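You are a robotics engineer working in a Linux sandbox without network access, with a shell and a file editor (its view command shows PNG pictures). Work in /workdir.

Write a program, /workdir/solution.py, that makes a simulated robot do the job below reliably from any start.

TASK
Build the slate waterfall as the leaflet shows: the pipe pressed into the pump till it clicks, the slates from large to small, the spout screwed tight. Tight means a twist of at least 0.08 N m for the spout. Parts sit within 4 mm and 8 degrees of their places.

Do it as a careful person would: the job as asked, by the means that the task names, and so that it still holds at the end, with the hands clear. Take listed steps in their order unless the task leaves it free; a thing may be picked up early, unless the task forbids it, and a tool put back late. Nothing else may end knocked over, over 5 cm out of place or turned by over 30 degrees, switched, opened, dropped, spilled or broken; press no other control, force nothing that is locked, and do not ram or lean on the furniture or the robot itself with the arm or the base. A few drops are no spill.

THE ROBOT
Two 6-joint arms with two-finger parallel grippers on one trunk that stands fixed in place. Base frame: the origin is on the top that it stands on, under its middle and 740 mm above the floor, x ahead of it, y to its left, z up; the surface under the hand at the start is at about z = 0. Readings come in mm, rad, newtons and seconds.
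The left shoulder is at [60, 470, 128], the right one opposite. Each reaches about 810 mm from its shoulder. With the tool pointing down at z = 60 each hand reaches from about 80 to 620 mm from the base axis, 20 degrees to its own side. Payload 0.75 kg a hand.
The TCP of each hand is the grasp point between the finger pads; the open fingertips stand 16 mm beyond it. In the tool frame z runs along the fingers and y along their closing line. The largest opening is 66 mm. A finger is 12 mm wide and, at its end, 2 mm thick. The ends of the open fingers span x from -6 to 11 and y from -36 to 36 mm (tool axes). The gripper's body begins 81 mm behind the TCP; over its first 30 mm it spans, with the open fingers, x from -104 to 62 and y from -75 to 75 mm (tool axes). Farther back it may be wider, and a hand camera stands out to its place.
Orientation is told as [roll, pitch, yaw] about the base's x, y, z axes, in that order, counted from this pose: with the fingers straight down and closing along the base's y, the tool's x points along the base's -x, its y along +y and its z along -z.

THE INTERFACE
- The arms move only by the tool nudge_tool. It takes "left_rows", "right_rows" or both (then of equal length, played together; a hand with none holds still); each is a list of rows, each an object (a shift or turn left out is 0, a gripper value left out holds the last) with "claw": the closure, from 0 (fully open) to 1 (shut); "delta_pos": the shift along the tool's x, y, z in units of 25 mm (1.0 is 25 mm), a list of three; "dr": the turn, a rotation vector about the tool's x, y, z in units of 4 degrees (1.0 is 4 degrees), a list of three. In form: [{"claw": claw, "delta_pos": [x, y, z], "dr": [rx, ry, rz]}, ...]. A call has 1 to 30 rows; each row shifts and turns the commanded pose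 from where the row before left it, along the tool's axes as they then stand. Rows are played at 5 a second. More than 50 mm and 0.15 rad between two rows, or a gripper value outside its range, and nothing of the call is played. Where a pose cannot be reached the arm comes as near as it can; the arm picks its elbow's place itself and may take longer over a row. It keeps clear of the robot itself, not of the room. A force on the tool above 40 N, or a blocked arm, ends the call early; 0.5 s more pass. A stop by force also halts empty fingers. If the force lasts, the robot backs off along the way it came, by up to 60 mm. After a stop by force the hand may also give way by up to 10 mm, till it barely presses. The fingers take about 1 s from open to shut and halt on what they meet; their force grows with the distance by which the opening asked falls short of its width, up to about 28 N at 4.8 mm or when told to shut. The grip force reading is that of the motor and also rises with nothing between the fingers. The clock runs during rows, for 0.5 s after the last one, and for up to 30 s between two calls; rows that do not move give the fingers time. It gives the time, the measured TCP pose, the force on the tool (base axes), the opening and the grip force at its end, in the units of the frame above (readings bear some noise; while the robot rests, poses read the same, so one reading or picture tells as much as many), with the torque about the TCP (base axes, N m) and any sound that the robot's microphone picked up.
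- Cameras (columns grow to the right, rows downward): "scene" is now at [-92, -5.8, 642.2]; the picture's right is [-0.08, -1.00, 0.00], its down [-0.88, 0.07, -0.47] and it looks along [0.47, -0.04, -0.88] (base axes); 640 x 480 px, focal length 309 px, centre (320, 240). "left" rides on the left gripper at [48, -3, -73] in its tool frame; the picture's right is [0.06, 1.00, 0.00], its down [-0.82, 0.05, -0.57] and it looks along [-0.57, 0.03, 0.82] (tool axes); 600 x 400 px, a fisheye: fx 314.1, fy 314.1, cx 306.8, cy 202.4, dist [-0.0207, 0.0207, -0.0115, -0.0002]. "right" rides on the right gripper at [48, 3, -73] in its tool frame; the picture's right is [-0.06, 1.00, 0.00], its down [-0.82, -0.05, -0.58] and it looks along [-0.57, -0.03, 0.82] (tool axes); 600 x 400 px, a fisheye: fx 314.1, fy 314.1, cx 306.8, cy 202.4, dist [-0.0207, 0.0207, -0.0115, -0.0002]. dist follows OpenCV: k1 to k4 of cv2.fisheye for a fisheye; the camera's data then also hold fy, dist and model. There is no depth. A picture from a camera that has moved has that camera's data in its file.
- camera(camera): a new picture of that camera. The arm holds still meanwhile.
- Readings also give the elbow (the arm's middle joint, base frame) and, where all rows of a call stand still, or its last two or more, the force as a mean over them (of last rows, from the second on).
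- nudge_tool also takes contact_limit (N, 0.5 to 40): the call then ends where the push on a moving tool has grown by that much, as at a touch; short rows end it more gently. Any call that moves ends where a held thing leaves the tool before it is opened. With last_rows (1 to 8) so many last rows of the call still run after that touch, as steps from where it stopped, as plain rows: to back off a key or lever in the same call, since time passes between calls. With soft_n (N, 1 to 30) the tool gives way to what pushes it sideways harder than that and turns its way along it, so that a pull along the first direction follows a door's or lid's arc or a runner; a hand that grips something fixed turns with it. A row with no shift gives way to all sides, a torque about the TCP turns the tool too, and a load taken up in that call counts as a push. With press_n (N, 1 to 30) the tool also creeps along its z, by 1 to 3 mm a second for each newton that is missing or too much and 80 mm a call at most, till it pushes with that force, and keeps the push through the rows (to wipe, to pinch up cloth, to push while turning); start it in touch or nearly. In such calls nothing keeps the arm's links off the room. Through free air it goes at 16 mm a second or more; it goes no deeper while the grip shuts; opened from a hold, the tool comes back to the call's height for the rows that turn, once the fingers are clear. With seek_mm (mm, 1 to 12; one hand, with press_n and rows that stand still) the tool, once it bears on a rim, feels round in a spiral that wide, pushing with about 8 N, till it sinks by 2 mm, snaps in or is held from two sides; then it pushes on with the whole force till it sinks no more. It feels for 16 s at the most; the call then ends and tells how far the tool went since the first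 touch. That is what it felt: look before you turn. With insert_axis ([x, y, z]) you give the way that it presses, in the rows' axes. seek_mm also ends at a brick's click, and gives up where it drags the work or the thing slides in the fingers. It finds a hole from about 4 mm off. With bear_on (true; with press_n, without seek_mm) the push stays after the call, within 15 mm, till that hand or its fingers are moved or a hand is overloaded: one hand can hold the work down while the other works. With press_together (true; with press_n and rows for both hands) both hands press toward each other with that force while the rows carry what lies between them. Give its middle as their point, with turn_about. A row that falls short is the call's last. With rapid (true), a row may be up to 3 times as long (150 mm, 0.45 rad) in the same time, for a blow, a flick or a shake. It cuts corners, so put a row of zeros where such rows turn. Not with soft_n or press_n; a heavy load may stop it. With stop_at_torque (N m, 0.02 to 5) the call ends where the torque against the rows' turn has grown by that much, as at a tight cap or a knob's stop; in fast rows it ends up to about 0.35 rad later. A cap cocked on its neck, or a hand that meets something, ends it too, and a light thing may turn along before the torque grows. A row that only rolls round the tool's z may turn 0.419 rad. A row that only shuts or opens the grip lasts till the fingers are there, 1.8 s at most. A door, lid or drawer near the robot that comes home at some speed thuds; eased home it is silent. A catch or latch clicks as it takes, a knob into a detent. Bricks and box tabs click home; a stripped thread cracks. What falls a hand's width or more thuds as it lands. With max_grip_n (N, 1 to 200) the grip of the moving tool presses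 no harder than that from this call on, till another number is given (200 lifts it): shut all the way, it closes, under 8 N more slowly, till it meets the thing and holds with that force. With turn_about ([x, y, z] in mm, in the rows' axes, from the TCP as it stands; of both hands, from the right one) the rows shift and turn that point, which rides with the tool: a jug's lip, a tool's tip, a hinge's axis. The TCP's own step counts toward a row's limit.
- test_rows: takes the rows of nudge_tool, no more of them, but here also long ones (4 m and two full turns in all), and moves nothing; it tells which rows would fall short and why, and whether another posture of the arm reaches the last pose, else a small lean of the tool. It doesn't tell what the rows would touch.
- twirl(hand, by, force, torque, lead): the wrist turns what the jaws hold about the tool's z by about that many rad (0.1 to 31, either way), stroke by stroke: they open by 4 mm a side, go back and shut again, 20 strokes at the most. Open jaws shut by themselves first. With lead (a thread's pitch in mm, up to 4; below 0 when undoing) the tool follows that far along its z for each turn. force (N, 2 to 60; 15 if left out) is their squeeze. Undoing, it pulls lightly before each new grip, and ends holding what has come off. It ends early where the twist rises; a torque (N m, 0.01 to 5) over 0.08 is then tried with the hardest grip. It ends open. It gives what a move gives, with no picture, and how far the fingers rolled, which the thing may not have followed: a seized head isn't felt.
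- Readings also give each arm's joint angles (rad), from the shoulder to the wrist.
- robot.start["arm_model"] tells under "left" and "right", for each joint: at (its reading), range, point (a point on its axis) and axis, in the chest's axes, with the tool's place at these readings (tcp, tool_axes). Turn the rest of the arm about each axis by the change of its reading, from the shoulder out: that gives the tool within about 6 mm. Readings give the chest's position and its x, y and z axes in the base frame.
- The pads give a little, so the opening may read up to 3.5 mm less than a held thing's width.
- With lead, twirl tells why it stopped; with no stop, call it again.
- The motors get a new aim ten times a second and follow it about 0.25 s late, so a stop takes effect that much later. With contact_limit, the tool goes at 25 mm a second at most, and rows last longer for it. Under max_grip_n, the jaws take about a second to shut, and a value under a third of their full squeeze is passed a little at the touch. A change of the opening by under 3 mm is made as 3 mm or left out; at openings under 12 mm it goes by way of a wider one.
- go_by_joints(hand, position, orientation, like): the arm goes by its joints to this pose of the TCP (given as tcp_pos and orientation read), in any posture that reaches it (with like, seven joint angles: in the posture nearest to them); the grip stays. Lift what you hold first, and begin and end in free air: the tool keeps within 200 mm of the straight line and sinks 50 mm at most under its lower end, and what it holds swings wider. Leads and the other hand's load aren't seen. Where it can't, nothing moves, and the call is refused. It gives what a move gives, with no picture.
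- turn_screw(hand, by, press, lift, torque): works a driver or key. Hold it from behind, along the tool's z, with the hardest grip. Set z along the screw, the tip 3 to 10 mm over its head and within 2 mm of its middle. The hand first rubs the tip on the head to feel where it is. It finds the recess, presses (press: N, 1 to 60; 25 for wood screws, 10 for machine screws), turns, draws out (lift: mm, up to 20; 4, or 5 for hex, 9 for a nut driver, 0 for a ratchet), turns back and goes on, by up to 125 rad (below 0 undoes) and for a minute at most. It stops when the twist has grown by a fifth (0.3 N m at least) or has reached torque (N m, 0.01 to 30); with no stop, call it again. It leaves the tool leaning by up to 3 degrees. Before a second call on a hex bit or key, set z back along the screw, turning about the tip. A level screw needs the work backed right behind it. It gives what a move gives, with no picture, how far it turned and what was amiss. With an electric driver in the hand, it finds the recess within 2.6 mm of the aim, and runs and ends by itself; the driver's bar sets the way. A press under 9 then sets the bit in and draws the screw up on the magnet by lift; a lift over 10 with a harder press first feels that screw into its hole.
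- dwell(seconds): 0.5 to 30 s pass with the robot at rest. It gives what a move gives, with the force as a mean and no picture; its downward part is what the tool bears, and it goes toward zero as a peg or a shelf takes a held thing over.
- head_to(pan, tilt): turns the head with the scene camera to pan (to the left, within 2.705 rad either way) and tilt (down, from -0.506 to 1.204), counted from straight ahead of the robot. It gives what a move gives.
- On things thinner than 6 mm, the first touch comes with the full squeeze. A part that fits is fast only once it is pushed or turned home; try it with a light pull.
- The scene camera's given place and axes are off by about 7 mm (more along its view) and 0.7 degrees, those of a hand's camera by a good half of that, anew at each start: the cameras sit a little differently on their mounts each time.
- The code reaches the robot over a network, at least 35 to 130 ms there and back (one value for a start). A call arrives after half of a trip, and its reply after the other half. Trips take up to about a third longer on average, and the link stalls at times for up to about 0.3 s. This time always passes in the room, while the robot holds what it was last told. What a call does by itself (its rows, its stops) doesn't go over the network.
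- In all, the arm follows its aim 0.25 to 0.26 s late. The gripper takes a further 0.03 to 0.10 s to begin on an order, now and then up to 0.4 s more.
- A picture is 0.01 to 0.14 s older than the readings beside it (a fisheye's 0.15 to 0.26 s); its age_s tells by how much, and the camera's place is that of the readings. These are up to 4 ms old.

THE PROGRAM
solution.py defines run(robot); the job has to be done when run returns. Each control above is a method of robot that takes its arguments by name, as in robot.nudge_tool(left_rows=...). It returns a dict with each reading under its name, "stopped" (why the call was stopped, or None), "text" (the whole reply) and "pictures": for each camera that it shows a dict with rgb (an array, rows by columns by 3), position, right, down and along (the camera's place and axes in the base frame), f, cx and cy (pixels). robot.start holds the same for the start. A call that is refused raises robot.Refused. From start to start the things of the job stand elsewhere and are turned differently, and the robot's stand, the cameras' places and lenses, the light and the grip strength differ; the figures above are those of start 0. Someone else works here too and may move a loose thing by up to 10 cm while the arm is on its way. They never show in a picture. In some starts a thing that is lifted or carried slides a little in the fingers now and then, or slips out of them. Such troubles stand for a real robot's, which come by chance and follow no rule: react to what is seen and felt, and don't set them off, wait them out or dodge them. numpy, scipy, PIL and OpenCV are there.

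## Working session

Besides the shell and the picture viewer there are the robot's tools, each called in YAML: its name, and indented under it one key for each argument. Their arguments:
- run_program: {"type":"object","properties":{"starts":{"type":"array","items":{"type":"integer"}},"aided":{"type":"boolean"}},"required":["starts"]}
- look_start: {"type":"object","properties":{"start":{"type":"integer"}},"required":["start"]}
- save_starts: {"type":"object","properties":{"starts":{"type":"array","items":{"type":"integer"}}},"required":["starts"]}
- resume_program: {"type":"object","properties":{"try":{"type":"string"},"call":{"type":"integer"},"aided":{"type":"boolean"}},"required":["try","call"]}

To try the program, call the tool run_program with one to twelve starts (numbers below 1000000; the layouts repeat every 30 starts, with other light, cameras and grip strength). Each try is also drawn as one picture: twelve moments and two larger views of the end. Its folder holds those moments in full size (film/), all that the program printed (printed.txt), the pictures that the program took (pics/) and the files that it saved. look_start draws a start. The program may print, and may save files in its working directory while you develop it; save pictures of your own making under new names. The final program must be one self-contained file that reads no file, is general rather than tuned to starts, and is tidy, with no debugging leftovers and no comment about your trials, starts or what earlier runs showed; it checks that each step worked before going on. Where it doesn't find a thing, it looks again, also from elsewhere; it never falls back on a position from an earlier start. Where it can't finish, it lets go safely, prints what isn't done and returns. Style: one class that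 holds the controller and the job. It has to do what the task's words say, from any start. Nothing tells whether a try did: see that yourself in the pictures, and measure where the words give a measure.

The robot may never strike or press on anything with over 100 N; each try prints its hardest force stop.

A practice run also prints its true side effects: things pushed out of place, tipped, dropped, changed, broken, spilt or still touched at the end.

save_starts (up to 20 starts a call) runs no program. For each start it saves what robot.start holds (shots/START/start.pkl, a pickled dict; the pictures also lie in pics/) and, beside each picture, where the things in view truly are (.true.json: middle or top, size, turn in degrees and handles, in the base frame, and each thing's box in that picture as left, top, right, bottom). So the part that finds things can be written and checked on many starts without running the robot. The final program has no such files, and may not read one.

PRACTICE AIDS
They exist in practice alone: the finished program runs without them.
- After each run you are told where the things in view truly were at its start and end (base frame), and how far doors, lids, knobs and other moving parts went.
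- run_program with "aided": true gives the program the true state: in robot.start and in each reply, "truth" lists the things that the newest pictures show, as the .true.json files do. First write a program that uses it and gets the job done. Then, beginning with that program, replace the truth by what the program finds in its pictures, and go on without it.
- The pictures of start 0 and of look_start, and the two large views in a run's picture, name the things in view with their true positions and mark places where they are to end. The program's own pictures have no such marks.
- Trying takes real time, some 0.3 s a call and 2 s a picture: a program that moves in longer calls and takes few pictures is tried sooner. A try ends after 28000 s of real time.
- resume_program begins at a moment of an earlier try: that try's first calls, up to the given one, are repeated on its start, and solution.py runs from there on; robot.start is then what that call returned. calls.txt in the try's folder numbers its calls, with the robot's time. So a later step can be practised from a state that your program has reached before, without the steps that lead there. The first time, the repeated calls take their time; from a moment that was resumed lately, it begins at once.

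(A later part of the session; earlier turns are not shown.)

```bash
cd /workdir && cat src/d_find.py src/e_adjust.py src/f_space.py dev/hook.py; cat dev/ov.py; cat lg
```

```text
# ---------------------------------------------------------------- finding parts on the table

TABLE = np.array([(-20.0, -660.0), (700.0, 780.0)])


def table_grid(spacing, corners=TABLE):
    steps = [np.arange(low, high, spacing) for low, high in np.transpose(corners)]
    return level(np.stack(np.meshgrid(*steps), -1).reshape(-1, 2), 0)


def beside_table(view):
    """The picture's tones less those of the bare table."""
    uv = pixels(view, table_grid(8, [(-40, -600), (650, 650)]))
    seen = sample(view.tones, uv)[sample(view.free, uv) > 0.99]
    tan = seen[(seen[:, 1] > 0.05) & (seen[:, 2] < -0.03)]
    return view.tones - (np.median(tan, 0) if len(tan) > 20 else (4.8, 0.2, -0.3)).astype(np.float32)


def likeness(contrast, shape):
    """For each pixel, how well (0 to 1) it has the shape's colour."""
    best = np.zeros(contrast.shape[:2], np.float32)
    for colour in shape.colours:
        strength = float(norm(colour))
        along = contrast[..., 1:] @ colour / strength ** 2
        across = contrast[..., 1:] @ (colour[::-1] * np.float32([1, -1])) / strength
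        hue = np.exp(-(across / (0.04 + 0.22 * strength * np.clip(along, 0.5, 1.5))) ** 2)
        best = np.maximum(best, np.clip(np.minimum(2 * along - 0.4, 5 - 2 * along), 0, 1) * hue)
    return best * ((contrast[..., 0] > shape.shade[0]) & (contrast[..., 0] < shape.shade[1]))


def colour_share(view, alike, points):
    """The mean likeness over the unhidden points (the last axis but one); little in view counts against it."""
    uv = pixels(view, points)
    shown = sample(view.free, uv)
    return (sample(alike, uv) * shown).sum(-1) / np.maximum(shown.sum(-1), 0.5 * shown.shape[-1])


def slide_spread(shape, shift=4.0, swivel=0.08):
    return [shift, shift, 0, 0, 0, 0 if shape.round else swivel]


def detect(view, kind, corners=TABLE, most=8):
    """Places where a part of this kind may stand, each with a score of its colour and its edges."""
    shape, base = SHAPES[kind], upright(0, 0, 5 if kind == "pipe" else 0)
    alike = likeness(beside_table(view), shape)
    spacing = np.clip(shape.size[1] / 5, 4, 16)
    grid = table_grid(spacing, corners)
    grid = grid[sample(cv2.dilate(blur(alike * view.free, 1), np.ones((9, 9))),
                       pixels(view, grid + shape.patch[0] * (1 if kind == "leaflet" else UP))) > 0.15]
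    yaws = [0] if shape.round else np.radians([-8, 0, 8] if kind == "leaflet" else np.arange(0, 180, 15))
    response = np.array([colour_share(view, alike, grid[:, None] + apply(upright(0, 0, 0, yaw), shape.patch)) -
                         colour_share(view, alike, grid[:, None] + apply(upright(0, 0, 0, yaw), shape.fringe)) * 0.6
                         for yaw in yaws])
    best, found = response.max(0, initial=0), []
    while len(found) < most and best.max(initial=0) > 0.2:
        at = best.argmax()
        best[norm(grid - grid[at]) < max(0.6 * shape.size[1], 20)] = 0
        pose = upright(*grid[at], yaws[response[:, at].argmax()]) @ base
        pose = search(view, shape, pose, 6 + 1.5 * spacing, (0,) if shape.round else np.radians(np.arange(-12, 13, 4)))
        result = fit([view], shape, pose, slide_spread(shape))
        found.append(Record(kind=kind, pose=result.pose, score=rate(view, kind, result, alike)))
    return sorted(found, key=lambda thing: -thing.score)


def rate(view, kind, result, alike):
    """How well (0 to 1) a fitted part agrees with the picture in edges and colour."""
    shape = SHAPES[kind]
    colour = colour_share(view, alike, apply(result.pose, shape.patch))
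    colour -= 0.5 * colour_share(view, alike, apply(result.pose, shape.fringe))
    return result.support * min(1, 0.5 + result.seen * 0.7) * np.clip((0.6 if view.hand else 0.35) + colour, 0, 1)


def stand_support(view, pipe_pose):
    """How well the pipe's stand shows under a pipe."""
    shape = SHAPES["stand"]
    pose = search(view, shape, upright(*pipe_pose[:2, 3]), 8, np.radians(np.arange(0, 90, 10)))
    return fit([view], shape, pose, slide_spread(shape)).support


def gather(views, kind, corners=TABLE):
    """Candidates from several views, each scored by all of the views that show its place."""
    found = [(view, hint) for view in views for hint in detect(view, kind, corners)]
    for view, hint in found if kind == "pipe" else ():
        hint.score *= 0.4 + 0.6 * stand_support(view, hint.pose)
    hints = []
    for _, hint in sorted(found, key=lambda pair: -pair[1].score):
        if all(apart(hint, other) > 20 for other in hints):
            scores = [max([other.score for source, other in found if source is view and apart(hint, other) <= 20],
                          default=0.2) for view in views if sample(view.free, pixels(view, hint.pose[:3, 3])) > 0.99]
            hints.append(Record(kind=kind, pose=hint.pose, score=(hint.score + np.mean(scores or [0.2])) / 2))
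    return hints


def apart(thing, other):
    return norm(thing.pose[:2, 3] - other.pose[:2, 3])


def overlap(thing, other):
    """Whether the middle of one thing lies within, or right at, the other."""
    return any((np.abs(apply(inverse(a.pose), b.pose[:3, 3])[:2]) < np.array(SHAPES[a.kind].size[:2]) / 2 + 5).all()
               for a, b in ((thing, other), (other, thing)))


def clutter(view):
    """For each pixel, how unlike (0 to 1) the bare table it is, in the light or in a shadow."""
    contrast = beside_table(view)
    tinted = np.hypot(contrast[..., 1], contrast[..., 2]) / 0.1 - 1
    return np.clip(np.maximum(tinted, np.abs(contrast[..., 0] + 0.2) / 0.2 - 2.5), 0, 1) * view.free
# ---------------------------------------------------------------- calibration from the hands' pictures
# A site is a place where a thing has stood still (x, y, z, yaw). A sighting holds the edges of the
# thing as one hand saw them there. Sites and both arms' calibrations are solved for together.

def make_site(pose, doubt=15.0):
    place = np.r_[pose[:2, 3], 0, yaw_of(pose)]
    return Record(place=place, prior=place.copy(), spread=np.array([doubt, doubt, 0.2, doubt / 100]))


def make_sighting(match, site, worth=12):
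    """`worth` is the number of independent half-pixel measurements that all of its edges count for."""
    good = np.flatnonzero(match.agree > 0)
    good = good[::len(good) // 60 + 1]
    view = match.view
    return Record(hand=view.hand, q=view.q, mount=view.mount, lens=view.lens, site=site, points=match.points[good],
                  uv=match.uv[good], normals=match.normals[good],
                  weight=match.agree[good] * worth / max(match.agree[good].sum(), worth) / 0.5 ** 2)


def adjust(sightings, calibration):
    """Updates the calibration of one hand, and the sites that it saw, in place."""
    hand, lens, mount = sightings[0].hand, sightings[0].lens, sightings[0].mount
    sites = list({id(s.site): s.site for s in sightings}.values())
    counts = [len(s.uv) for s in sightings]
    row_view = np.repeat(np.arange(len(sightings)), counts)
    row_site = np.repeat([[id(site) for site in sites].index(id(s.site)) for s in sightings], counts)
    q = np.array([s.q for s in sightings])
    points, uv, normals, weight = (np.concatenate([getattr(s, key) for s in sightings])
                                   for key in ("points", "uv", "normals", "weight"))
    prior, spread = (np.array([getattr(site, key) for site in sites]) for key in ("prior", "spread"))
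    size = len(CALIBRATION_SPREAD)

    def misfit(arm, places):
        tcp, axes = true_tool(hand, q, arm * CALIBRATION_SPREAD)
        place = prior + places * spread
        world = np.einsum("nij,nj->ni", turn(2, place[:, 3])[row_site], points) + place[row_site, :3]
        local = np.einsum("nji,nj->ni", axes[row_view], world - tcp[row_view])
        seen = project(lens, apply(inverse(true_mount(mount, arm * CALIBRATION_SPREAD)), local))
        return ((seen - uv) * normals).sum(1)

    arm, places = calibration / CALIBRATION_SPREAD, (np.array([site.place for site in sites]) - prior) / spread
    for width in (20, 4, 1.5, 1.0):
        errors = misfit(arm, places)
        slopes = np.zeros((len(errors), size + places.size))
        for k, axis in enumerate(np.eye(size)):
            slopes[:, k] = (misfit(arm + 1e-3 * axis, places) - errors) * 1e3
        for k, axis in enumerate(np.eye(4)):
            slopes[np.arange(len(errors)), size + 4 * row_site + k] = (misfit(arm, places + 1e-3 * axis) - errors) * 1e3
        weights = weight / (1 + (errors / width) ** 2)
        normal = slopes.T @ (slopes * weights[:, None]) + np.eye(slopes.shape[1])
        step = -np.linalg.solve(normal, slopes.T @ (weights * errors) + np.r_[arm, places.ravel()])
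        arm, places = arm + step[:size], places + step[size:].reshape(-1, 4)
    calibration[:] = arm * CALIBRATION_SPREAD
    for site, place in zip(sites, prior + places * spread):
        site.place = place
    errors = np.split(misfit(arm, places), np.cumsum(counts)[:-1])
    return [math.sqrt(np.mean(part ** 2)) for part in errors]


# ---------------------------------------------------------------- free space
# The arms are rows of balls (x, y, z, radius); everything else is a box, rounded by some radius.

FINGER_BALLS = np.array([(-3.5, 1, 14, 2), (3.5, 1, 14, 2), (0, 2, 6, 6), (0, 4, -6, 8), (0, 7, -22, 12),
                         (0, 10, -42, 17), (0, 12, -62, 22)], float)
HAND_BALLS = np.array([(1, y, -102, 25) for y in (-54, -27, 0, 27, 54)] +
                      [(51, 0, -78, 16), (38, 0, -100, 14), (-30, 0, -107, 25), (-56, 0, -116, 26), (-80, 0, -125, 28), (-48, 0, -145, 22),
                       (0, 0, -145, 34), (0, 0, -195, 38)], float)


def make_box(pose, size, rounding=0.0):
    """A box that stands on the origin of `pose`."""
    return np.r_[inverse(pose @ upright(0, 0, size[2] / 2))[:3].ravel(), np.array(size) / 2 - rounding, rounding]


def make_post(x, y, diameter, top, bottom=0.0):
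    rounding = 0.3 * min(diameter, top - bottom)
    return make_box(upright(x, y, bottom), (diameter, diameter, top - bottom), rounding)


def hand_balls(opening):
    finger = FINGER_BALLS + (0, opening / 2, 0, 0)
    return np.vstack([finger, finger * (1, -1, 1, 1), HAND_BALLS])


def arm_balls(hand, q, balls):
    """The balls of a whole arm (hand's `balls` first) for a stack of true joint vectors."""
    elbow, wrist, tcp, axes = chain(hand, np.atleast_2d(q))
    forearm = wrist[:, None] + (elbow - wrist)[:, None] * np.linspace(0.15, 1, 6)[:, None]
    centres = np.concatenate([tcp[:, None] + np.einsum("nij,kj->nki", axes, balls[:, :3]), forearm], 1)
    return centres, np.r_[balls[:, 3], [38] * 6]


def gaps(centres, radii, boxes):
    """For each ball, its distance from the nearest box."""
    least = np.full(centres.shape[:-1], 1e3)
    for box in boxes:
        frame = box[:12].reshape(3, 4)
        beyond = np.abs(centres @ frame[:, :3].T + frame[:, 3]) - box[12:15]
        least = np.minimum(least, norm(np.maximum(beyond, 0)) + np.minimum(beyond.max(-1), 0) - box[15])
    return least - radii




def screened(eye, points, boxes):
    """For each point, whether a box stands between it and the eye."""
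    hidden = np.zeros(len(points), bool)
    for box in boxes:
        frame, half = box[:12].reshape(3, 4), box[12:15] + 0.8 * box[15] - 0.5
        start = frame[:, :3] @ eye + frame[:, 3]
        way = (points - eye) @ frame[:, :3].T + 1e-9
        near, far = np.sort([(-half - start) / way, (half - start) / way], axis=0)
        hidden |= np.maximum(near.max(1), 0) < np.minimum(far.min(1), 1)
    return hidden


def boxes_of(thing, in_stand=False):
    kind, pose, size = thing.kind, thing.pose, SHAPES[thing.kind].size
    if kind == "basin":
        return [make_box(pose @ upright(x, y), (length, width, 56)) for side in (-1, 1)
                for x, y, length, width in ((107.5 * side, 0, 5, 160), (0, 77.5 * side, 220, 5))]
    if kind == "deck":
        return [make_box(pose, (208, 148, 6)), make_box(pose, (28, 28, 21), 7)]
    if kind == "leaflet":
        return [make_box(pose @ make_pose(rotation=turn(1, math.radians(30))) @ upright(75, 0), (150, 440, 310))]
    stand = [make_post(*pose[:2, 3], 60, 30)] if kind == "pipe" and in_stand else []
    return [make_box(pose, size, 0.45 * min(size) if kind == "pipe" else 0.25 * min(size) * SHAPES[kind].round)] + stand


def balls_of(kind, pose):
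    """Points all over a part, as balls without a radius."""
    size = np.array(SHAPES[kind].size, float)
    steps = [np.linspace(0, side, int(side // 30) + 2) for side in size]
    points = np.stack(np.meshgrid(*steps), -1).reshape(-1, 3) - size * (0.5, 0.5, 0)
    return np.c_[apply(pose, points), np.zeros(len(points))]


FINGER_CORNERS = np.array([(-1, 0, 16), (8, 0, 16), (8, 2.5, 16), (-17, 3, -35), (29, 1, -52), (31, 28, -55),
                           (-22, 7, -81), (31, 40, -75)], float)
FIXTURES = [make_post(0, 0, 110, 30), make_post(-70, 0, 160, 700), make_box(upright(820, 0), (200, 3000, 1500)),
            *(make_post(*SHOULDER[hand][:2], *size) for hand in HANDS for size in ((205, 20), (130, 150)))]


def hide_robot(view, arms):
    """Marks what the robot itself hides in a view."""
    hide(view, prism(circle(100, count=8), 0, 12))
    cube = prism(rectangle(1.6, 1.6), -0.8, 0.8)
    for hand, arm in arms.items():
        hide(view, prism(circle(190, SHOULDER[hand][:2] - (12, 0), 8), 0, 15), 1)
        hide(view, prism(circle(120, SHOULDER[hand][:2], 8), 0, 100), 1)
        if hand != view.hand:
            q = arm.q + joint_errors(arm.q, arm.calibration)
            (centres,), radii = arm_balls(hand, q, hand_balls(arm.opening))
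            hide(view, np.vstack([end + 30 * cube for end in (SHOULDER[hand], chain(hand, q)[0])]))
            for centre, radius in zip(centres, radii):
                hide(view, centre + (radius + 5) * cube)


# ======== development hook (not part of the solution)
import pickle, traceback, time, functools
np.set_printoptions(precision=1, suppress=True, linewidth=200)
LOG = Record(steps=[], fits=[], views=[], job=None, t=0, truth={}, depth=0, pics=0, images={})
def pp(P): return "(%.1f %.1f %.1f y%.1f t%.1f)" % (*P[:3, 3], math.degrees(yaw_of(P)), math.degrees(tilt_of(P)))
LINES = []
def say(*a): LINES.append(" ".join(map(str, ("%4.0f" % LOG.t, *a))))
class Spy:
    def __init__(s, r): s.r = r; s.start = r.start; s.Refused = r.Refused
    def __getattr__(s, n):
        def f(**k):
            try: r = getattr(s.r, n)(**k)
            except s.r.Refused as e: say("REFUSED", n, e); raise
            LOG.t = r.get("time_s", LOG.t)
            if n == "camera": LOG.pics += 1; LOG.last = r["pictures"][k["camera"]]; LOG.truth = r.get("truth", [])
            extra = [l for l in r["text"].splitlines() if l and not l.startswith(("time_s", "left_", "right_", "chest", "head pan", "Picture", "picture", "left joints", "right joints", "stopped in"))]
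            if n in ("twirl",) or r.get("stopped") or "press_n" in k or any(w in r["text"] for w in ("sound", "short", "click", "thud")): say("REPLY", n, r.get("stopped"), extra)
            return r
        return f
_mv = make_view
def make_view(p):
    v = _mv(p); v.index = LOG.pics; LOG.images[v.index] = cv2.imencode('.jpg', np.asarray(p['rgb']), [1, 97, cv2.IMWRITE_JPEG_SAMPLING_FACTOR, cv2.IMWRITE_JPEG_SAMPLING_FACTOR_444])[1]; return v
_fit = fit
NAMES = {id(s): k for k, s in SHAPES.items()}
def fit(views, shape, pose, *a, **k):
    r = _fit(views, shape, pose, *a, **k)
    import sys
    who = sys._getframe(1).f_code.co_name
    if who not in ("detect", "stand_support") and (who != "sight_basin" or r.support > 0.75):
        LOG.fits.append(dict(who=who, kind=NAMES.get(id(shape), "?"), t=LOG.t, pose=r.pose, start=pose, support=r.support, seen=r.seen, tools={h: LOG.job.tool(h) for h in HANDS}, args=(a, k),
                             views=[(v.index, v.hand, v.pose.copy(), v.lens, m.uv.astype(np.float32), m.agree.astype(np.float16), np.packbits(v.free > 0.5)) for v, m in zip(views, r.matches)]))
        if who in ("measure", "pick", "check_guide") or who in VERBOSE:
            d = inverse(pose) @ r.pose
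            say("fit#%d" % (len(LOG.fits) - 1), who, NAMES.get(id(shape)), "sup %.2f seen %.2f" % (r.support, r.seen), "moved", d[:3, 3], np.degrees(to_rotvec(d[:3, :3])),
                *(["rel", pp(inverse(LOG.job.basin.pose) @ r.pose)] if who == "measure" else []))
    return r
VERBOSE = ()
def trace(name, before=None, after=None):
    f = getattr(Builder, name)
    def g(self, *a, **k):
        LOG.job = self
        if before: say(name, before(self, *a, **k))
        LOG.depth += 1
        try: r = f(self, *a, **k)
        except RuntimeError as e:
            if not getattr(e, "told", 0): e.told = 1; say("TROUBLE in", name, e)
            raise
        finally: LOG.depth -= 1
        if after: say(name, "->", after(self, r, *a, **k))
        return r
    setattr(Builder, name, g)
def tr(thing):
    T = [t for t in LOG.truth if norm(thing.pose[:2, 3] - t["centre"][:2]) < 20]
    return "".join(" true %s %s y%.0f" % (t["name"], t["centre"], t["yaw"]) for t in T[:1])
def plan_text(s, p, *a): return p and "%s lean %d w %d cost %.1f from %s to %s" % (p.hand, p.grip.lean, p.grip.width, p.cost, pp(p.start), pp(p.end))
trace("survey", None, lambda s, r: "leaflets " + str([l.pose[:2, 3] for l in s.leaflets]) + " " + " ".join("%s(%.0f,%.0f)%.2f" % (t.kind.split()[0], *t.pose[:2, 3], t.score) for t in s.loose))
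trace("confirm", None, lambda s, r, h, t: "%s %s %s %s %.2f #%d" % (r, h, t.kind, pp(t.pose), t.score, len(LOG.fits) - 1) + tr(t))
trace("inspect", None, lambda s, r, h: h + " basin " + pp(s.basin.pose) + tr(s.basin))
_inst = Builder.install
def install(s, st):
    if LOG.t > 1500: raise SystemError("too long")
    return _inst(s, st)
_rec = Builder.recover
def recover(s):
    LOG.rec = getattr(LOG, "rec", 0) + 1
    if LOG.rec > MAXREC: raise SystemError("too many recoveries")
    return _rec(s)
MAXREC = 2
Builder.recover = recover
trace("plan_direct", None, None) ; trace("plan_relay", None, plan_text)
trace("pick", lambda s, t, p: t.kind + " " + plan_text(s, p), lambda s, r, t, p: "width %.1f" % s.arms[p.hand].opening)
trace("install", lambda s, st: "======== " + st.kind)
trace("put_down", lambda s, h, p: pp(p)); trace("place", lambda s, h, st: h); trace("recover", lambda s: ""); trace("fetch")
_steer = Builder.steer
STEPLOG = []
def steer(s, h, pose, point=(0, 0, 0), **k):
    a = s.arms[h]; rec = dict(t=LOG.t, hand=h, aim0=a.aim.copy(), q0=a.q.copy(), wanted=s.joints_for(h, pose), held=a.held and a.held.kind, trim=a.trim.copy())
    r = _steer(s, h, pose, point, **k); rec.update(aim=a.aim.copy(), q=a.q.copy(), miss=r, force=a.force); LOG.steps.append(rec); STEPLOG.append("%.0f:%.1f,%.1f,%.1f|%.0f" % (apply(pose, point)[2], *r, s.arms[h].force[2])); return r
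Builder.steer = steer
def flush(s, r, *a, **k):
    t = " ".join(STEPLOG if len(STEPLOG) < 14 else STEPLOG[2:9] + [".."] + STEPLOG[-5:]); STEPLOG.clear(); return ("CONTACT " if r else "") + t
trace("lower", None, flush); trace("centre", None, flush)
trace("insert", None, lambda s, r, h, st, g, o: "%s rel %s" % (r, pp(inverse(g) @ s.held_pose(h))))
def _hold_text(s, r, h):
    d = inverse(LOG.before) @ s.arms[h].held.pose
    return "#%d sup %.2f moved %s %s at %s w%.1f" % (len(LOG.fits) - 1, s.arms[h].held.support, d[:3, 3], np.degrees(to_rotvec(d[:3, :3])), pp(s.held_pose(h)), s.arms[h].opening)
_ch = Builder.check_hold
def check_hold(s, h):
    LOG.before = s.arms[h].held.pose; return _ch(s, h)
Builder.check_hold = check_hold
trace("check_hold", None, _hold_text)
_so = Builder.set_opening
def set_opening(s, h, w, **k):
    if STEPLOG: say("steps", flush(s, None))
    return _so(s, h, w, **k)
Builder.set_opening = set_opening
_adjust = adjust
def adjust(S, c):
    r = _adjust(S, c); LOG.rms = r; return r
_cal = Builder.calibrate
def calibrate(s, h):
    had = bool(s.arms[h].sightings); _cal(s, h)
    if not had: say("calibrated", h, np.round(LOG.rms, 2).tolist(), np.degrees(s.arms[h].calibration[:6]), s.arms[h].calibration[6:9])
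Builder.calibrate = calibrate
_run = run
def run(robot):
    t0 = time.process_time()
    try: _run(Spy(robot))
    except Exception as e: print(repr(e) if isinstance(e, (RuntimeError, SystemError)) else traceback.format_exc()[-700:])
    pickle.dump((LOG.fits, LOG.images), open("fits.pkl", "wb")); pickle.dump(LOG.steps, open("steps.pkl", "wb")); open("log.txt", "w").write("\n".join(LINES) + "\n"); print("END t=%.0f cpu=%.0f pics=%d" % (LOG.t, time.process_time() - t0, LOG.pics))
from lib import *
def load(run):
    return pickle.load(open(glob.glob(f'/workdir/runs/{run}*/fits.pkl')[0],'rb'))
def mkview(I,v):
    idx,hand,pose,lens,uv,agree,free=v; rgb=blur(cv2.imdecode(I[idx],1).astype(np.float32),0.7)
    return Record(lens=lens,pose=pose,rgb=rgb,tones=tones(rgb),free=np.unpackbits(free).reshape(rgb.shape[:2]).astype(np.float32),hand=hand,fields={})
def tile(I,f,v,size=420,full=False,pose=None):
    V=mkview(I,v); sh=SHAPES[f['kind']]; pose=f['pose'] if pose is None else pose; e=visible_edges(V,sh,pose).uv
    e=e[(e[:,0]>0)&(e[:,0]<600)&(e[:,1]>0)&(e[:,1]<400)]
    c,r=((300,200),300) if full or not len(e) else ((e.max(0)+e.min(0))/2,max(np.ptp(e,axis=0).max()/2+15,40))
    sc=size/2/r; im=cv2.resize(np.uint8(255*np.clip(V.rgb[:,:,::-1]/255,0,1)**.75*(0.7+0.3*V.free[...,None])),None,fx=sc,fy=sc,interpolation=cv2.INTER_CUBIC)
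    P=lambda p:(int(((p[0]+.5)*sc-.5)*16),int(((p[1]+.5)*sc-.5)*16))
    for p in e: cv2.circle(im,P(p),14,(0,0,255),-1,cv2.LINE_AA,4)
    for p,a in zip(v[4],v[5]):
        if a>.3: cv2.circle(im,P(p),12,(0,255,0),-1,cv2.LINE_AA,4)
    im=cv2.copyMakeBorder(im,size,size,size,size,cv2.BORDER_CONSTANT); im=cv2.getRectSubPix(im,(size,size),(float(c[0]*sc+size),float(c[1]*sc+size)))
    im=np.ascontiguousarray(im[::-1,::-1]) if V.lens.dist is not None else im
    cv2.putText(im,f"{f['n']} {f['who']} {f['kind']} {f['support']:.2f}",(4,14),0,.45,(0,255,255)); return im
if __name__=='__main__':
    ims=[]
    for a in sys.argv[1:]:
        if '_' in a: F,I=load(a); continue
        n=int(a.rstrip('f')); f=F[n]; f['n']=n
        ims+=[tile(I,f,v,full=a.endswith('f')) for v in f['views']]
    mont(ims,min(len(ims),4 if len(ims)>6 else 3),'/workdir/view/a.png')
#!/bin/bash
# lg run [pattern]
grep -E "${2:-.}" /workdir/runs/$1*/log.txt | cut -c1-${W:-330}
```

```bash
cd /workdir && cat src/a_math.py
```

```text
"""Builds the slate waterfall: pump, jacket, pipe, deck, cups, slates with spacers, spout."""
import math
from types import SimpleNamespace as Record

import cv2
import numpy as np
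from scipy.spatial.transform import Rotation

# ---------------------------------------------------------------- poses and the arms' kinematics
# Lengths are in mm, angles in rad. A pose is a 4 x 4 matrix. Joint vectors leave out the
# dummy joint and count about the same axes on both arms.

HANDS = ("left", "right")
OTHER = {"left": "right", "right": "left"}
UP = np.array([0.0, 0.0, 1.0])
TOOL_DOWN = np.diag([-1.0, 1.0, -1.0])
SHOULDER = {"left": np.array([60.0, 470.0, 128.0]), "right": np.array([60.0, -470.0, 128.0])}
JOINT_SIGN = {"left": np.array([-1, 1, 1, -1, 1, -1]), "right": np.ones(6)}
JOINT_LOW = np.array([-3.054, -1.815, 0.30, -3.054, -1.832, -3.054])
JOINT_HIGH = np.array([3.054, 1.221, 3.106, 3.054, 2.199, 3.054])
UPPER_ARM = np.array([59.5, 0.0, 300.0])
FOREARM = 300.0
HAND_LENGTH = 199.8
FULL_OPENING = 66.0


def turn(axis, angle):
    """Rotation matrix about a base axis (0, 1, 2); an array of angles gives a stack of them."""
    angle = np.asarray(angle, float)
    out = np.zeros(angle.shape + (3, 3))
    i, j = (axis + 1) % 3, (axis + 2) % 3
    out[..., axis, axis] = 1
    out[..., i, i] = out[..., j, j] = np.cos(angle)
    out[..., j, i] = np.sin(angle)
    out[..., i, j] = -out[..., j, i]
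    return out


def from_rotvec(vector):
    return Rotation.from_rotvec(vector).as_matrix()


def to_rotvec(matrix):
    return Rotation.from_matrix(matrix).as_rotvec()


def wrap(angle, period=2 * math.pi):
    return (angle + period / 2) % period - period / 2


def norm(vectors):
    return np.linalg.norm(vectors, axis=-1)


def make_pose(position=(0, 0, 0), rotation=np.eye(3)):
    pose = np.eye(4)
    pose[:3, :3], pose[:3, 3] = rotation, position
    return pose


def upright(x, y, z=0.0, yaw=0.0):
    return make_pose((x, y, z), turn(2, yaw))


def inverse(pose):
    return make_pose(-pose[:3, :3].T @ pose[:3, 3], pose[:3, :3].T)


def apply(pose, points):
    return np.asarray(points, float) @ pose[:3, :3].T + pose[:3, 3]


def shifted(pose, step):
    return make_pose(pose[:3, 3] + step, pose[:3, :3])


def yaw_of(pose):
    return math.atan2(pose[1, 0], pose[0, 0])


def tilt_of(pose):
    return math.acos(min(1.0, abs(pose[2, 2])))


def tool_axes(heading, lean=0.0, roll=0.0):
    """Fingers down, the camera looking toward `heading`; `lean` swings the fingertips that way."""
    return turn(2, heading) @ turn(1, -lean) @ turn(0, roll) @ TOOL_DOWN


def facing(direction):
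    """Axes whose z points along `direction`."""
    return turn(2, math.atan2(direction[1], direction[0])) @ turn(1, math.atan2(norm(direction[:2]), direction[2]))


def chain(hand, q):
    """Elbow, wrist, TCP and tool axes for joint angles q (one vector or a stack)."""
    q = np.asarray(q, float)
    upper = turn(2, q[..., 0]) @ turn(1, q[..., 1])
    fore = upper @ turn(1, q[..., 2])
    axes = fore @ turn(2, q[..., 3]) @ turn(1, q[..., 4]) @ turn(2, q[..., 5])
    elbow = SHOULDER[hand] + upper @ UPPER_ARM
    wrist = elbow + FOREARM * fore[..., 2]
    return elbow, wrist, wrist + HAND_LENGTH * axes[..., 2], axes


def forward(hand, q):
    return make_pose(*chain(hand, q)[2:])


def backward(hand, pose, flipped=False):
    """Joint angles with the elbow up that give this pose, or None beyond the reach."""
    wrist = pose[:3, 3] - HAND_LENGTH * pose[:3, 2] - SHOULDER[hand]
    upper, span = norm(UPPER_ARM), norm(wrist)
    if not 40 < span < upper + FOREARM:
        return None
    slope = math.atan2(norm(wrist[:2]), wrist[2])
    shoulder = slope - math.acos((upper ** 2 + span ** 2 - FOREARM ** 2) / (2 * upper * span))
    shoulder -= math.atan2(UPPER_ARM[0], UPPER_ARM[2])
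    fore = slope + math.acos((FOREARM ** 2 + span ** 2 - upper ** 2) / (2 * FOREARM * span))
    waist = math.atan2(wrist[1], wrist[0])
    rest = (turn(2, waist) @ turn(1, fore)).T @ pose[:3, :3]
    roll, bend = math.atan2(rest[1, 2], rest[0, 2]), math.acos(np.clip(rest[2, 2], -1, 1))
    spin = math.atan2(rest[2, 1], -rest[2, 0])
    if flipped:
        roll, bend, spin = wrap(roll + math.pi), -bend, wrap(spin + math.pi)
    return np.array([waist, shoulder, fore - shoulder, roll, bend, spin])


def lead(hand, q, way=0.0):
    """How far the commands have to lead the joints, against the arm's weight and against the friction
    of joints that are to move forward (`way` 1) or backward (-1)."""
    elbow, wrist = (((point - SHOULDER[hand]) * turn(2, q[..., 0])[..., 0]).sum(-1) for point in chain(hand, q)[:2])
    weight, friction = np.zeros_like(q), np.zeros_like(q) + (5.7, 0, 8, 2.5, 2.6, 4)
    weight[..., 1], weight[..., 2], friction[..., 1] = (110 - wrist) / 19, (elbow - wrist) / 30, np.abs(wrist) / 39
    return (weight + friction * way) / 1000


def way_of(change):
    return np.clip(change / 1.2e-3, -1, 1)


# An arm's calibration: joint offsets, the camera's shift and turn on its mount, the base's shift
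# and tilt, and the sag of shoulder and elbow at full stretch. These are their expected sizes.
CALIBRATION_SPREAD = np.r_[np.radians([1.0, 0.6, 0.6, 2.5, 2.0, 2.5]), [3.5] * 3, np.radians([0.4] * 3),
                           [2.5, 2.5, 1.5], np.radians([0.12, 0.12]), np.radians([0.3, 0.3])]


def joint_errors(q, calibration):
    errors = np.zeros_like(q) + calibration[:6]
    fore = np.sin(q[..., 1] + q[..., 2])
    errors[..., 1] += calibration[17] * (np.sin(q[..., 1] + 0.2) + fore) / 2
    errors[..., 2] += calibration[18] * fore
    return errors


def base_error(hand, calibration):
    tilt = turn(0, calibration[15]) @ turn(1, calibration[16])
    return make_pose(SHOULDER[hand] - tilt @ SHOULDER[hand] + calibration[12:15], tilt)


def true_tool(hand, q, calibration):
    """Where the TCP and the tool axes truly are when the motors read q."""
    base = base_error(hand, calibration)
    tcp, axes = chain(hand, q + joint_errors(q, calibration))[2:]
    return apply(base, tcp), base[:3, :3] @ axes


def true_mount(mount, calibration):
    return make_pose(mount[:3, 3] + calibration[6:9], from_rotvec(calibration[9:12]) @ mount[:3, :3])


# ---------------------------------------------------------------- cameras

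def project(lens, points):
    """Pixels of points given in the camera's frame."""
    x, y, z = np.moveaxis(points, -1, 0)
    if lens.dist is None:
        scale = 1 / np.maximum(z, 1e-3)
    else:
        radius = np.hypot(x, y) + 1e-9
        angle = np.minimum(np.arctan2(radius, z), 1.45)
        scale = angle * np.polyval(np.r_[lens.dist[::-1], 1], angle ** 2) / radius
    return np.stack([lens.cx + lens.fx * scale * x, lens.cy + lens.fy * scale * y], -1)


def pixels(view, points):
    return project(view.lens, (np.asarray(points, float) - view.pose[:3, 3]) @ view.pose[:3, :3])


def sample(image, uv):
    """Interpolated values of an image at pixels uv (any shape), zero outside of it."""
    flat = np.asarray(uv, np.float32).reshape(-1, 2)
    padded = np.zeros((-(-max(len(flat), 1) // 512) * 512, 2), np.float32)
    padded[:len(flat)] = flat
    values = cv2.remap(image, padded.reshape(-1, 512, 2), None, cv2.INTER_LINEAR)
    return values.reshape((-1,) + image.shape[2:])[:len(flat)].reshape(uv.shape[:-1] + image.shape[2:])


def blur(image, sigma):
    return cv2.GaussianBlur(image, (0, 0), sigma)


def tones(rgb):
    """Log brightness, redness and blueness."""
    red, green, blue = np.moveaxis(np.log(rgb.astype(np.float32) + 12), -1, 0)
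    return np.stack([(red + green + blue) / 3, red - green, blue - green], -1)


def make_view(picture):
    lens = Record(fx=picture["f"], fy=picture.get("fy", picture["f"]), cx=picture["cx"], cy=picture["cy"],
                  dist=np.array(picture["dist"]) if picture.get("dist") is not None else None)
    axes = from_rotvec(to_rotvec(np.array([picture["right"], picture["down"], picture["along"]]).T))
    rgb = blur(np.asarray(picture["rgb"], np.float32), 0.7)
    free = np.zeros(rgb.shape[:2], np.float32)
    free[3:-3, 3:-3] = 1
    if lens.dist is not None:
        rows, columns = np.indices(free.shape)
        free[np.hypot(columns - lens.cx, rows - lens.cy) > 1.02 * lens.fx] = 0
    return Record(lens=lens, pose=make_pose(picture["position"], axes), rgb=rgb, tones=tones(rgb), free=free,
                  hand=None, q=None, fields={})
```

```bash
cd /workdir && python3 dev/ov.py 027_ 174f 175f 199f 205f 184f 196f && W=230 ./lg 027 | sed -n '/install ======== deck/,/ 554 /p' | head -60
```

```text
 332 install ======== deck
 338 confirm -> True left deck (332.6 297.1 0.0 y90.5 t0.0) 1.97 #86 true basin deck [334.0, 295.0, 11.0] y-90
 338 pick deck left lean 41 w 28 cost 1.9 from (332.6 297.1 0.0 y90.5 t0.0) to (178.4 10.5 46.0 y-177.9 t0.0)
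 348 fit#87 pick deck sup 0.91 seen 0.78 moved [ 0.1 -0.1 -0.9] [0. 0. 0.]
 355 steps 55:-0.7,0.5,-0.3|2 45:0.5,0.2,-0.1|2 37:0.2,0.6,-0.4|2 30:-0.7,0.3,-0.6|2 24:-0.0,0.2,-0.6|1 19:0.4,0.1,0.3|1 15:-0.8,0.2,-0.5|2
 362 check_hold -> #88 sup 0.82 moved [-0.1  0.3  0.7] [ 0.1 -0.   0.1] at (333.9 299.1 98.7 y90.7 t0.7) w27.4
 362 pick -> width 27.4
 362 place left
 373 check_hold -> #97 sup 0.68 moved [ 0.1 -0.1  0. ] [0. 0. 0.] at (177.5 11.2 207.6 y-177.6 t0.6) w27.4
 373 fit#98 check_guide pipe sup 0.00 seen 0.00 moved [0. 0. 0.] [0. 0. 0.]
 377 lower -> 204:-1.3,1.4,-1.8|0 198:-1.0,0.4,-1.8|0 193:0.3,0.3,0.2|1 189:0.1,0.9,-1.8|0
 378 centre -> 186:-0.5,0.4,-2.2|-1
 380 lower -> 184:1.0,0.3,-0.2|2 181:-0.8,-0.2,-1.8|-0 178:-1.2,-0.7,-0.3|-1
 381 check_hold -> #99 sup 0.72 moved [-0.  0. -0.] [ 0. -0.  0.] at (177.1 9.5 177.8 y-178.0 t0.5) w27.4
 403 lower -> CONTACT 165:0.3,0.4,-0.7|1 160:-0.9,0.2,-0.8|0 155:-0.8,-0.4,0.3|0 150:-0.4,-0.2,0.4|1 145:1.0,-0.4,-0.7|1 140:0.2,-0.7,-0.8|1 135:-0.8,0.1,0.2|0 .. 65:0.1,0.1,-0.0|1 60:-0.8,0.5,-0.2|2 55:-0.6,-0.4,0.9|3 50:-0.4,0.4
 404 check_hold -> #100 sup 0.74 moved [-0.3  0.6  0. ] [ 2.2  1.6 -0.7] at (178.3 10.5 51.6 y-178.3 t2.9) w27.4
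 407 REPLY nudge_tool stopped in row 3 (left hand): it sank and bears again, or is held from two sides; the commanded pose is now the measured one ['the left tool went since the first touch: [0.5, 0.3, -6.3]']
 409 check_hold -> #101 sup 0.72 moved [ 0.6 -0.6  0.1] [-2.2 -2.2  1. ] at (178.2 11.6 45.6 y-177.9 t0.3) w27.4
 409 insert -> True rel (0.2 -1.1 -0.4 y-0.0 t0.3)
 424 fit#105 measure pipe sup 0.89 seen 0.96 moved [-0.3 -0.5  0.5] [ 0.2  0.1 -0. ] rel (0.5 0.1 27.2 y-151.6 t0.2)
 424 fit#106 measure deck sup 0.92 seen 0.84 moved [-0.4  0.3  0.2] [0.1 0.1 0. ] rel (0.7 0.2 45.9 y-180.0 t0.1)
 424 inspect -> left basin (178.2 11.1 0.1 y2.0 t0.0) true waterfall basin [178.0, 9.0, 28.0] y2
 424 install ======== cup
 494 calibrated right [0.35, 0.43, 0.31, 0.39, 0.43, 0.47, 0.59, 0.42, 0.28] [-1.6 -0.3 -0.1  5.1  0.4  2.4] [-6.6 -0.7 -2.1]
 498 confirm -> True right cup (161.4 -339.0 0.0 y0.0 t0.0) 1.73 #147 true plant cup [161.0, -342.0, 33.0] y-166
 510 fit#151 measure pipe sup 0.80 seen 0.94 moved [-0.5 -0.1 -0.6] [-0. -0.  0.] rel (0.9 0.5 26.6 y-151.6 t0.2)
 510 fit#152 measure deck sup 0.95 seen 0.84 moved [-0.1 -0.2 -0.5] [ 0.3 -0.1  0.2] rel (0.8 0.3 45.4 y-179.8 t0.3)
 510 inspect -> right basin (177.8 11.9 -0.1 y1.4 t0.0) true waterfall basin [178.0, 9.0, 28.0] y2
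 510 pick cup right lean 10 w 38 cost 3.4 from (161.4 -339.0 0.0 y45.0 t0.0) to (102.7 -37.4 23.0 y47.1 t0.0)
 518 fit#153 pick cup sup 0.69 seen 1.00 moved [-0.3 -0.3  1.3] [0. 0. 0.]
 525 steps 78:-0.7,-0.2,0.5|2 68:-1.1,-1.1,-0.1|1 60:0.8,-0.5,-0.2|2 53:0.7,-0.4,-0.6|2 47:-0.2,-0.4,-0.3|2 42:-0.1,-0.5,-0.1|3 38:-0.4,0.4,0.2|2
 532 check_hold -> #154 sup 0.64 moved [0.8 0.5 0.2] [-0.2 -0.5 -0. ] at (161.8 -339.4 99.9 y45.5 t0.3) w36.8
 532 pick -> width 36.8
 532 place right
 538 check_hold -> #155 sup 0.64 moved [-0.  -0.   0.1] [ 0.  -0.1  0. ] at (102.1 -33.1 121.2 y46.5 t0.3) w36.8
 541 check_hold -> #156 sup 0.56 moved [ 0.   0.1 -0.7] [ 0.3  0.3 -0. ] at (102.7 -36.0 80.3 y46.4 t0.2) w36.8
 541 fit#157 check_guide deck sup 0.93 seen 0.23 moved [0.1 0.4 0. ] [ 0.  -0.  -0.1]
 544 lower -> 72:0.1,-0.2,-0.9|2 66:0.1,-0.5,-0.8|1 61:0.4,-0.8,-0.4|2 57:-0.5,-0.6,-0.3|2
 545 centre -> 54:-0.4,0.4,0.2|1
 548 lower -> 52:0.3,-0.1,0.2|2 49:-0.2,-0.7,-0.5|1 46:-0.1,0.1,-0.3|0
 549 check_hold -> #158 sup 0.54 moved [-3.  -1.8  1. ] [-2.1  1.3 -0. ] at (101.4 -39.4 47.1 y46.5 t2.5) w36.8
 554 lower -> CONTACT 43:-0.0,0.2,0.6|-2 38:-0.2,-0.1,0.0|2 33:0.4,-0.8,-0.3|2 28:-0.4,-0.7,-0.9|1 24:-0.7,-0.4,0.2|3 21:-0.6,-0.3,3.1|9
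```

View /workdir/view/a.png

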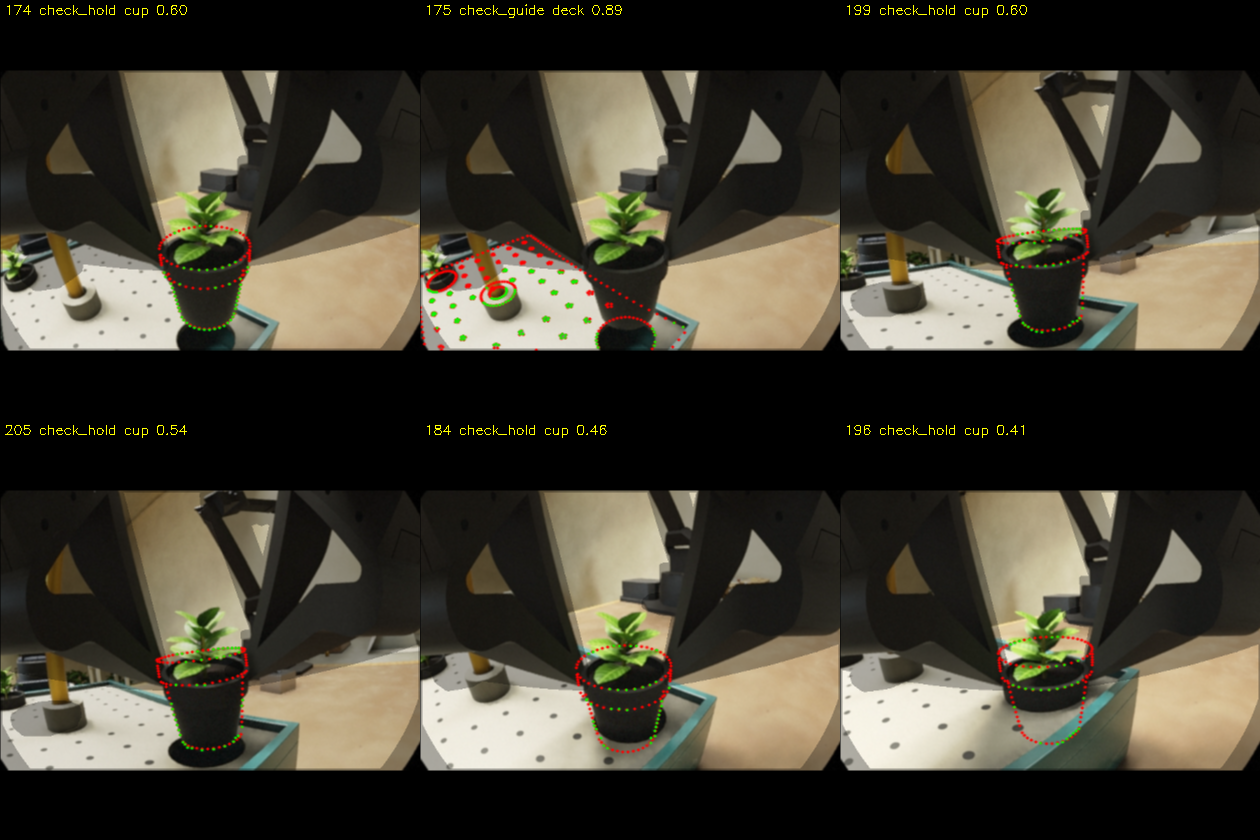

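```bash
cd /workdir && python3 dev/ov.py 027_ 154 172 173 153 171
```

```text
(no output)
```

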